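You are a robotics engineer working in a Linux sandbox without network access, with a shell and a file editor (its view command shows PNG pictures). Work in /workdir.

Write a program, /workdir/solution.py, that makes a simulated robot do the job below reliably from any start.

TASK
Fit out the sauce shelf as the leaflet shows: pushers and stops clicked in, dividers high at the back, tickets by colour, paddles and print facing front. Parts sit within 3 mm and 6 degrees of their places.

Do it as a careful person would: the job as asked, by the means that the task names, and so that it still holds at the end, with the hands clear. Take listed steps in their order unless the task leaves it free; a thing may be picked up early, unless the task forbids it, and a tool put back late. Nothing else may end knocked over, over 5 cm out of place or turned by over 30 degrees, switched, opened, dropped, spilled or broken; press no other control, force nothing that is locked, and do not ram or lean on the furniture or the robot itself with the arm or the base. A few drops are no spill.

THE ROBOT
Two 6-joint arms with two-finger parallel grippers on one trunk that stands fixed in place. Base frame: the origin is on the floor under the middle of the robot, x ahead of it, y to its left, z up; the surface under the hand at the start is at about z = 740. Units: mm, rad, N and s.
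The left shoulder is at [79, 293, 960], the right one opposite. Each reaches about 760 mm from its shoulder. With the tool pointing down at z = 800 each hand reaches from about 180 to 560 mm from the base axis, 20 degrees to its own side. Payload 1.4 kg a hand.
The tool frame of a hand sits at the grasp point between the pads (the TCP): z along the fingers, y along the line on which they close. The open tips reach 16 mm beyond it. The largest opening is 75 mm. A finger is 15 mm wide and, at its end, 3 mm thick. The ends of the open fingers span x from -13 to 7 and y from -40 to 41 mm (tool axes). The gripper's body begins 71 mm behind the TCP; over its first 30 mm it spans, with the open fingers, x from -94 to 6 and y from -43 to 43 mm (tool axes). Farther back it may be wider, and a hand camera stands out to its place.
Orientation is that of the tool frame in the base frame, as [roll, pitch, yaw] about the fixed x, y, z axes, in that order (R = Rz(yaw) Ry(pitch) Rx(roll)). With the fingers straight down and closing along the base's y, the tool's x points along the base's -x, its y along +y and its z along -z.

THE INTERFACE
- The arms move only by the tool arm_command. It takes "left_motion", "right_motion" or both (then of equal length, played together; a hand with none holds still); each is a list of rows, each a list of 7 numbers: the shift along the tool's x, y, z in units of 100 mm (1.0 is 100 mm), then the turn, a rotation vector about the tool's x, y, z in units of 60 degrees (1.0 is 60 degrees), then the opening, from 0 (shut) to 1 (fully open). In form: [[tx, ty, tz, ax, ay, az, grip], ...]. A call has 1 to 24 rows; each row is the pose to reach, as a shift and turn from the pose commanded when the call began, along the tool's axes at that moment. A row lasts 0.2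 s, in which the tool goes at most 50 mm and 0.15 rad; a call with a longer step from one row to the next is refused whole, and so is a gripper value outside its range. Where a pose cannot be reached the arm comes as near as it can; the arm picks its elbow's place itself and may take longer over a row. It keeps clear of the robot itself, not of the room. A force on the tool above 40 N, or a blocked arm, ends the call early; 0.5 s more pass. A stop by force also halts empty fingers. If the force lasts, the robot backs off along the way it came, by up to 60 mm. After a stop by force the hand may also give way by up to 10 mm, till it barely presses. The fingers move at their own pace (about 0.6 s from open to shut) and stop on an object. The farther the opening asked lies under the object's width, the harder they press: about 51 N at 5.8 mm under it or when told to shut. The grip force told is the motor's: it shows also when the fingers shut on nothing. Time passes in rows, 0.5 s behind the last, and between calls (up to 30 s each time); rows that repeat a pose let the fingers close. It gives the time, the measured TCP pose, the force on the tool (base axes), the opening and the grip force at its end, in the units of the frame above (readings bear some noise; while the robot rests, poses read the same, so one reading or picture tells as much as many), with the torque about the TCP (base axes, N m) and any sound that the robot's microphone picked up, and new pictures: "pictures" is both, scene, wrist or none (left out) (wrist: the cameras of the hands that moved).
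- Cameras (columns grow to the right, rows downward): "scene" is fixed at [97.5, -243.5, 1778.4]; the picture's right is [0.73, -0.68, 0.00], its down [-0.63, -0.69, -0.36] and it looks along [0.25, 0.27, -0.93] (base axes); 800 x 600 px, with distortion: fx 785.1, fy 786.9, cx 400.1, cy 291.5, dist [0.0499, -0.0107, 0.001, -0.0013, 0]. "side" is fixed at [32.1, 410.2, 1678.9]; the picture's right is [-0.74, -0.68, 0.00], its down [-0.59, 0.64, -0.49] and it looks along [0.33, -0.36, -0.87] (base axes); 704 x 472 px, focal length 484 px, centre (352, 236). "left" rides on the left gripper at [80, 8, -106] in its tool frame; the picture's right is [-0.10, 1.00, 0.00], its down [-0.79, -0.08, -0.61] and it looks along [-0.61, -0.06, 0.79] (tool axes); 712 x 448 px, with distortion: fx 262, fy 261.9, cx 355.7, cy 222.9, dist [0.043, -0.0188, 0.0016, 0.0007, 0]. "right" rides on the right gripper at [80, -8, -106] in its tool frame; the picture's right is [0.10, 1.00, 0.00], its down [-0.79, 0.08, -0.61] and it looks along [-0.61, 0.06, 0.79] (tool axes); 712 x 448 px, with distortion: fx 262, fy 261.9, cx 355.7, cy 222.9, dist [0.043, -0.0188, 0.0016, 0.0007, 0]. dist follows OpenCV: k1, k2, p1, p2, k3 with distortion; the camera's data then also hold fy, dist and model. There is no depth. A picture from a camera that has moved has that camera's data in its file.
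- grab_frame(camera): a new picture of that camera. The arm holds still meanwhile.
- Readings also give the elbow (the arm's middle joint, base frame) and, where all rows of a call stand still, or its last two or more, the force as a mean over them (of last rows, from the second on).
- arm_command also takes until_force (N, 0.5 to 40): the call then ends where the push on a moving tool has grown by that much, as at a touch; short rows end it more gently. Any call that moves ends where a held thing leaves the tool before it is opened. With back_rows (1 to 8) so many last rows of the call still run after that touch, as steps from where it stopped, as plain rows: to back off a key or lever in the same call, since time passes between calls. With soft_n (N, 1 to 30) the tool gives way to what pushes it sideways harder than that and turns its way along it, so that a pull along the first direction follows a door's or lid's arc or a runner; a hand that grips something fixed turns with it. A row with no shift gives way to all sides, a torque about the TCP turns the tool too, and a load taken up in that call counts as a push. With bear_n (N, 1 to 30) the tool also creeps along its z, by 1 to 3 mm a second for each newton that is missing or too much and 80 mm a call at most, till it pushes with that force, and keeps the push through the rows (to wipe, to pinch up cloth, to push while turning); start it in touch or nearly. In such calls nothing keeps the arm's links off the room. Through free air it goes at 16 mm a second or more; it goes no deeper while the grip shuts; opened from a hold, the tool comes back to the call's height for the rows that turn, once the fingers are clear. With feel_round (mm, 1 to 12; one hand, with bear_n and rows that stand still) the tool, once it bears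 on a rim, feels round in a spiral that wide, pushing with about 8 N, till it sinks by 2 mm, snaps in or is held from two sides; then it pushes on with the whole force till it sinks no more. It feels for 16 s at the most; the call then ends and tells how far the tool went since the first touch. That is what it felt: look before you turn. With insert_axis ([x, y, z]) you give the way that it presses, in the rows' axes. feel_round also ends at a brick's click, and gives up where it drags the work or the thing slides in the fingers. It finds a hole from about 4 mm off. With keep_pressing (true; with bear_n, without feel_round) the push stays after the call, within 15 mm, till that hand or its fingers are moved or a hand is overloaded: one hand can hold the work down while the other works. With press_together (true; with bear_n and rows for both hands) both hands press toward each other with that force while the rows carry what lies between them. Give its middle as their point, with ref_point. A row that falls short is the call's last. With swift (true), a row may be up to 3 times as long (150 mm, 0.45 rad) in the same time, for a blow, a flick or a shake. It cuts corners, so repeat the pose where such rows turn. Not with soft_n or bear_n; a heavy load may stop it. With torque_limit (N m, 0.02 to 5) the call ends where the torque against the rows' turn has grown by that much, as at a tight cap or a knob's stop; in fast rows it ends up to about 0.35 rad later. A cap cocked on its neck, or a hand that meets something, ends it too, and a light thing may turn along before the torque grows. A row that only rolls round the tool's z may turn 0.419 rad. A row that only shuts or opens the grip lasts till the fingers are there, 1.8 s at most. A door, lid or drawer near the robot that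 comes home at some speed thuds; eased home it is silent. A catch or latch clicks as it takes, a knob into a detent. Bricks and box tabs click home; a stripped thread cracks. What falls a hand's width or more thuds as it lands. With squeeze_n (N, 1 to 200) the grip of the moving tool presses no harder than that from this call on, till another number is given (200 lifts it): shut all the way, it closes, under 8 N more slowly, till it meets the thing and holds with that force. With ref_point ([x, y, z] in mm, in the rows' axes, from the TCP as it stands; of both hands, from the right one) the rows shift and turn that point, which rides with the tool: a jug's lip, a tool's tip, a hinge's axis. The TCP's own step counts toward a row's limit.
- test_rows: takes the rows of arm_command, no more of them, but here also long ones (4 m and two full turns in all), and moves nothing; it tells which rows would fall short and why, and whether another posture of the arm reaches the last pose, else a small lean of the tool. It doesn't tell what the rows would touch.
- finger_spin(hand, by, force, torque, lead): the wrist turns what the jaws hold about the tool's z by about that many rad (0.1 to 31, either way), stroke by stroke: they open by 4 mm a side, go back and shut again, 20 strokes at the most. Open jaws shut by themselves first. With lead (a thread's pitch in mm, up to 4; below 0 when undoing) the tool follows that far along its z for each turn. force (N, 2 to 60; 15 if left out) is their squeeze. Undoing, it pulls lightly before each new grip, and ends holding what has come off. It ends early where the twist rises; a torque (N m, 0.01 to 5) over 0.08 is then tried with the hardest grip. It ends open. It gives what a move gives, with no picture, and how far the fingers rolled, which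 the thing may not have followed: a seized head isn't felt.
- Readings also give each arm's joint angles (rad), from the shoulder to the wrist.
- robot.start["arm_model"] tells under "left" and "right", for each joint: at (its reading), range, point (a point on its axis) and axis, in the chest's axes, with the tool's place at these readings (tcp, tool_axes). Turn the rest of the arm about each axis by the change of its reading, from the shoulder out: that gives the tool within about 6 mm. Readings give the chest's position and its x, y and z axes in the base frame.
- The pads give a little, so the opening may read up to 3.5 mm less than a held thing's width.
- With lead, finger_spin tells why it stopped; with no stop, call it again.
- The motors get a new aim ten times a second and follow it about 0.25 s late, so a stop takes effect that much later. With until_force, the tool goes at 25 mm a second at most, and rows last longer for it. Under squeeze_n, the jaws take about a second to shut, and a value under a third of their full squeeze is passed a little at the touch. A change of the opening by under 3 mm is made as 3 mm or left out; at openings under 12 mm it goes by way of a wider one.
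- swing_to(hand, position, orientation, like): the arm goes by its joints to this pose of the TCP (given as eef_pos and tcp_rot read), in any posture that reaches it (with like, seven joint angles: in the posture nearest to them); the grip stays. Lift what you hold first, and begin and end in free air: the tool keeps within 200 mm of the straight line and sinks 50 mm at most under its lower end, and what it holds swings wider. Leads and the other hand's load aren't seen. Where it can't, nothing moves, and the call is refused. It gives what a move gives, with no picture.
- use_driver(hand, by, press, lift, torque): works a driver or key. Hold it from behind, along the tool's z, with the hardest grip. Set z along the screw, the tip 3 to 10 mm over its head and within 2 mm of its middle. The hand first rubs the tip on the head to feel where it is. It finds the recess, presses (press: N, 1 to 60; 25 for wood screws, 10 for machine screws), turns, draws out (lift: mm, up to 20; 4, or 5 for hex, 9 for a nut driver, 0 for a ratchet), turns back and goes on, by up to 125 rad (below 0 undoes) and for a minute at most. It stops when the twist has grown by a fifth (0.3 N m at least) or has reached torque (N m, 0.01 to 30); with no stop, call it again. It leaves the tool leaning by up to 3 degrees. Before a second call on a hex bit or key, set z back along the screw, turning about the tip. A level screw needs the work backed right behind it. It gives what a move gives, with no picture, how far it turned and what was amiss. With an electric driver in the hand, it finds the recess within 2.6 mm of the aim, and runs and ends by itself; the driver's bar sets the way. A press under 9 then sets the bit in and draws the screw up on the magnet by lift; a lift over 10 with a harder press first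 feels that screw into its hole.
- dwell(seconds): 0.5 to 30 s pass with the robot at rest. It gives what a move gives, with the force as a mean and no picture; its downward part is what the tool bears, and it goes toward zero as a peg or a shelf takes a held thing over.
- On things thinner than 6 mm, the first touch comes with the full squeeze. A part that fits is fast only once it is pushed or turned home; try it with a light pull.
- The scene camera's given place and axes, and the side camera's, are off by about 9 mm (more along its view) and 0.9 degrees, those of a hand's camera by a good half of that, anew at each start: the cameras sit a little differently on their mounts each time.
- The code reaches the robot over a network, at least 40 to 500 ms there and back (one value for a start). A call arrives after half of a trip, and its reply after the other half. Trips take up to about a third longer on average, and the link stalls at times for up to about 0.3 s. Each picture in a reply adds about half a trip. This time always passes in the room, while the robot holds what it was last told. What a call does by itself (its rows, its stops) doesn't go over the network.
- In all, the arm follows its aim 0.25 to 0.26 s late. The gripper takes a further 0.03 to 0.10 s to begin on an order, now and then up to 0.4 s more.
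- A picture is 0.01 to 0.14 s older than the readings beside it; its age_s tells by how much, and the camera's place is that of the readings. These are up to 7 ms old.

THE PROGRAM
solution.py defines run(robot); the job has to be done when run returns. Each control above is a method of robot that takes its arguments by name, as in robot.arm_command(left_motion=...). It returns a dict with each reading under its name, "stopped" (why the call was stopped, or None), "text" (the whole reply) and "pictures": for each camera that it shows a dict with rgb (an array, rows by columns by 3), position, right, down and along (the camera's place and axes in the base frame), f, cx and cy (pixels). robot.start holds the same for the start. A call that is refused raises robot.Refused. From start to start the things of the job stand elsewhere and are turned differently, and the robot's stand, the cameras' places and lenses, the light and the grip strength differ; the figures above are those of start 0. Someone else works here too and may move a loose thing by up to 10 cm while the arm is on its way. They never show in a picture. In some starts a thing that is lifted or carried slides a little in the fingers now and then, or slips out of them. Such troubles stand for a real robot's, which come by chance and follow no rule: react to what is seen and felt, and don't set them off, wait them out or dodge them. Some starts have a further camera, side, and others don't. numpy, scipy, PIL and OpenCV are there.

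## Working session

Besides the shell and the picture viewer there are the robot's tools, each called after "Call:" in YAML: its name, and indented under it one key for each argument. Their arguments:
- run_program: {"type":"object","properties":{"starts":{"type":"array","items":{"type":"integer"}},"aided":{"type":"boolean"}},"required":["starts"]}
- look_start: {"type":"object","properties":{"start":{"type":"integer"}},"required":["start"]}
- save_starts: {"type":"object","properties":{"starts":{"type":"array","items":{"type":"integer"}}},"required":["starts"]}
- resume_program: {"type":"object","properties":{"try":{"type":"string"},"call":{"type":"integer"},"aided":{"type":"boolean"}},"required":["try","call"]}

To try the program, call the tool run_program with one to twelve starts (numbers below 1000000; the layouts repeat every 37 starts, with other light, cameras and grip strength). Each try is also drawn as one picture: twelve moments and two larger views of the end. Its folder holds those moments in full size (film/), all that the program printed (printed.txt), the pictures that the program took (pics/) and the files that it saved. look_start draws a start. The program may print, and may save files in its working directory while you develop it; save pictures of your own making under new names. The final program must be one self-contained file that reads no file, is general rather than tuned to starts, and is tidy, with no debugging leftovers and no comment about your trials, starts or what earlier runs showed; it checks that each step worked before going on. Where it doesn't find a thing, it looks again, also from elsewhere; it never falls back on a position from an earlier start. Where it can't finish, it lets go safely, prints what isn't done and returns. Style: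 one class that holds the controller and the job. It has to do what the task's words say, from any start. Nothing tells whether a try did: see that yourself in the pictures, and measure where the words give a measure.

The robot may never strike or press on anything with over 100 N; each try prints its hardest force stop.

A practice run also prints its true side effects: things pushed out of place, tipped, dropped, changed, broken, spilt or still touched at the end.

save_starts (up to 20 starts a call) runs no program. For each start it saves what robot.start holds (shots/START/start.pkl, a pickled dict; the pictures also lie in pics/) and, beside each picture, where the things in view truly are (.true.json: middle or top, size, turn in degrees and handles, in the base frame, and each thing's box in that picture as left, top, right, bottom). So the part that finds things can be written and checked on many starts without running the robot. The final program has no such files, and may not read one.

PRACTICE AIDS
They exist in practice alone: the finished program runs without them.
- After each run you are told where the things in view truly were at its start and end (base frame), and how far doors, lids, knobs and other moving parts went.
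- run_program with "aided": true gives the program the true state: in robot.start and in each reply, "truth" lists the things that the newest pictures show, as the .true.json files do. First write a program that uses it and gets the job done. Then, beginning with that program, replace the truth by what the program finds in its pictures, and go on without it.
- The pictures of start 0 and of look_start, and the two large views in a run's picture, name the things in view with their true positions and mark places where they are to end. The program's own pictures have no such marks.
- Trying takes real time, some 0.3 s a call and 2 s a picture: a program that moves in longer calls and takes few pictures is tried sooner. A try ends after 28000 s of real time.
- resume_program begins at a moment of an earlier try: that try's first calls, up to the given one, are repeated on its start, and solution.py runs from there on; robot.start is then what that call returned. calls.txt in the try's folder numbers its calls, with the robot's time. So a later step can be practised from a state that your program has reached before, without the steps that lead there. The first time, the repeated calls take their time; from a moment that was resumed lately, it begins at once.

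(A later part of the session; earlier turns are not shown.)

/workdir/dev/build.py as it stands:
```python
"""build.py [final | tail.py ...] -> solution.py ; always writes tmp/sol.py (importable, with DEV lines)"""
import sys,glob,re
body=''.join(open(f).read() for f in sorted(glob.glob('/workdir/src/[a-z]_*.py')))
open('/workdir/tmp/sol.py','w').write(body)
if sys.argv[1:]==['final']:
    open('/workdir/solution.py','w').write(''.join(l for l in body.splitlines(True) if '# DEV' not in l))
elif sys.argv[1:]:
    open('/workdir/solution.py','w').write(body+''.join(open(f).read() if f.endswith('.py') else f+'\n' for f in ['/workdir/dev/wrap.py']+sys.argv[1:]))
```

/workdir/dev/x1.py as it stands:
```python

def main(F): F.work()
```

Call:
resume_program:
  try: "050_start409"
  call: 554

```text
start 409: the program ran to its end; ended at 1546 s after 245 calls; force stops 0; side effects: none; picture: runs/052_start409/film.png
truly, at the start (base frame, mm): lane divider middle [450.0, 331.0, 775.0], turned -90.0 degrees; lane divider middle [450.0, 373.0, 775.0], turned -90.0 degrees; lane divider middle [450.0, 415.0, 775.0], turned -90.0 degrees; lane divider middle [450.0, 457.0, 775.0], turned -90.0 degrees; marinara ticket middle [515.0, -233.0, 758.0], turned -90.0 degrees; pesto ticket middle [575.0, -233.0, 758.0], turned -90.0 degrees; alfredo ticket middle [455.0, -233.0, 758.0], turned -90.0 degrees; header sign middle [450.0, 503.0, 800.0], turned 0.0 degrees; pusher middle [288.0, -73.0, 769.0], turned -72.0 degrees; front stop middle [455.0, -137.0, 766.0], turned -90.0 degrees; pusher middle [298.0, -174.0, 769.0], turned -70.0 degrees; front stop middle [515.0, -137.0, 766.0], turned -90.0 degrees; pusher middle [379.0, -219.0, 769.0], turned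 -63.0 degrees; front stop middle [575.0, -137.0, 766.0], turned -90.0 degrees; sauce shelf middle [460.0, 110.0, 752.0], turned -90.0 degrees; punch carrier middle [495.0, -635.0, 751.0], turned -90.0 degrees
truly, at the end (base frame, mm): lane divider middle [445.0, -22.0, 785.0], turned -90.0 degrees; lane divider middle [445.0, 65.0, 785.0], turned -90.0 degrees; lane divider middle [444.0, 154.0, 785.0], turned -90.0 degrees; lane divider middle [444.0, 241.0, 785.0], turned -90.0 degrees; marinara ticket middle [515.0, -233.0, 758.0], turned -90.0 degrees; pesto ticket middle [575.0, -233.0, 758.0], turned -90.0 degrees; alfredo ticket middle [455.0, -233.0, 758.0], turned -90.0 degrees; header sign middle [546.0, 109.0, 810.0], turned -90.0 degrees; pusher middle [491.0, 22.0, 783.0], turned -90.0 degrees; front stop middle [455.0, -137.0, 766.0], turned -90.0 degrees; pusher middle [490.0, 110.0, 783.0], turned -90.0 degrees; front stop middle [515.0, -137.0, 766.0], turned -90.0 degrees; pusher middle [490.0, 198.0, 783.0], turned -90.0 degrees; front stop middle [575.0, -137.0, 766.0], turned -90.0 degrees; sealed dip cup middle [335.0, 651.0, 760.0], turned -91.0 degrees; frozen spinach stromboli middle [475.0, 653.0, 756.0], turned -85.0 degrees
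Mishap: dropped on purpose
calls 799 robot t 1545.9 real 511 in calls 423
```

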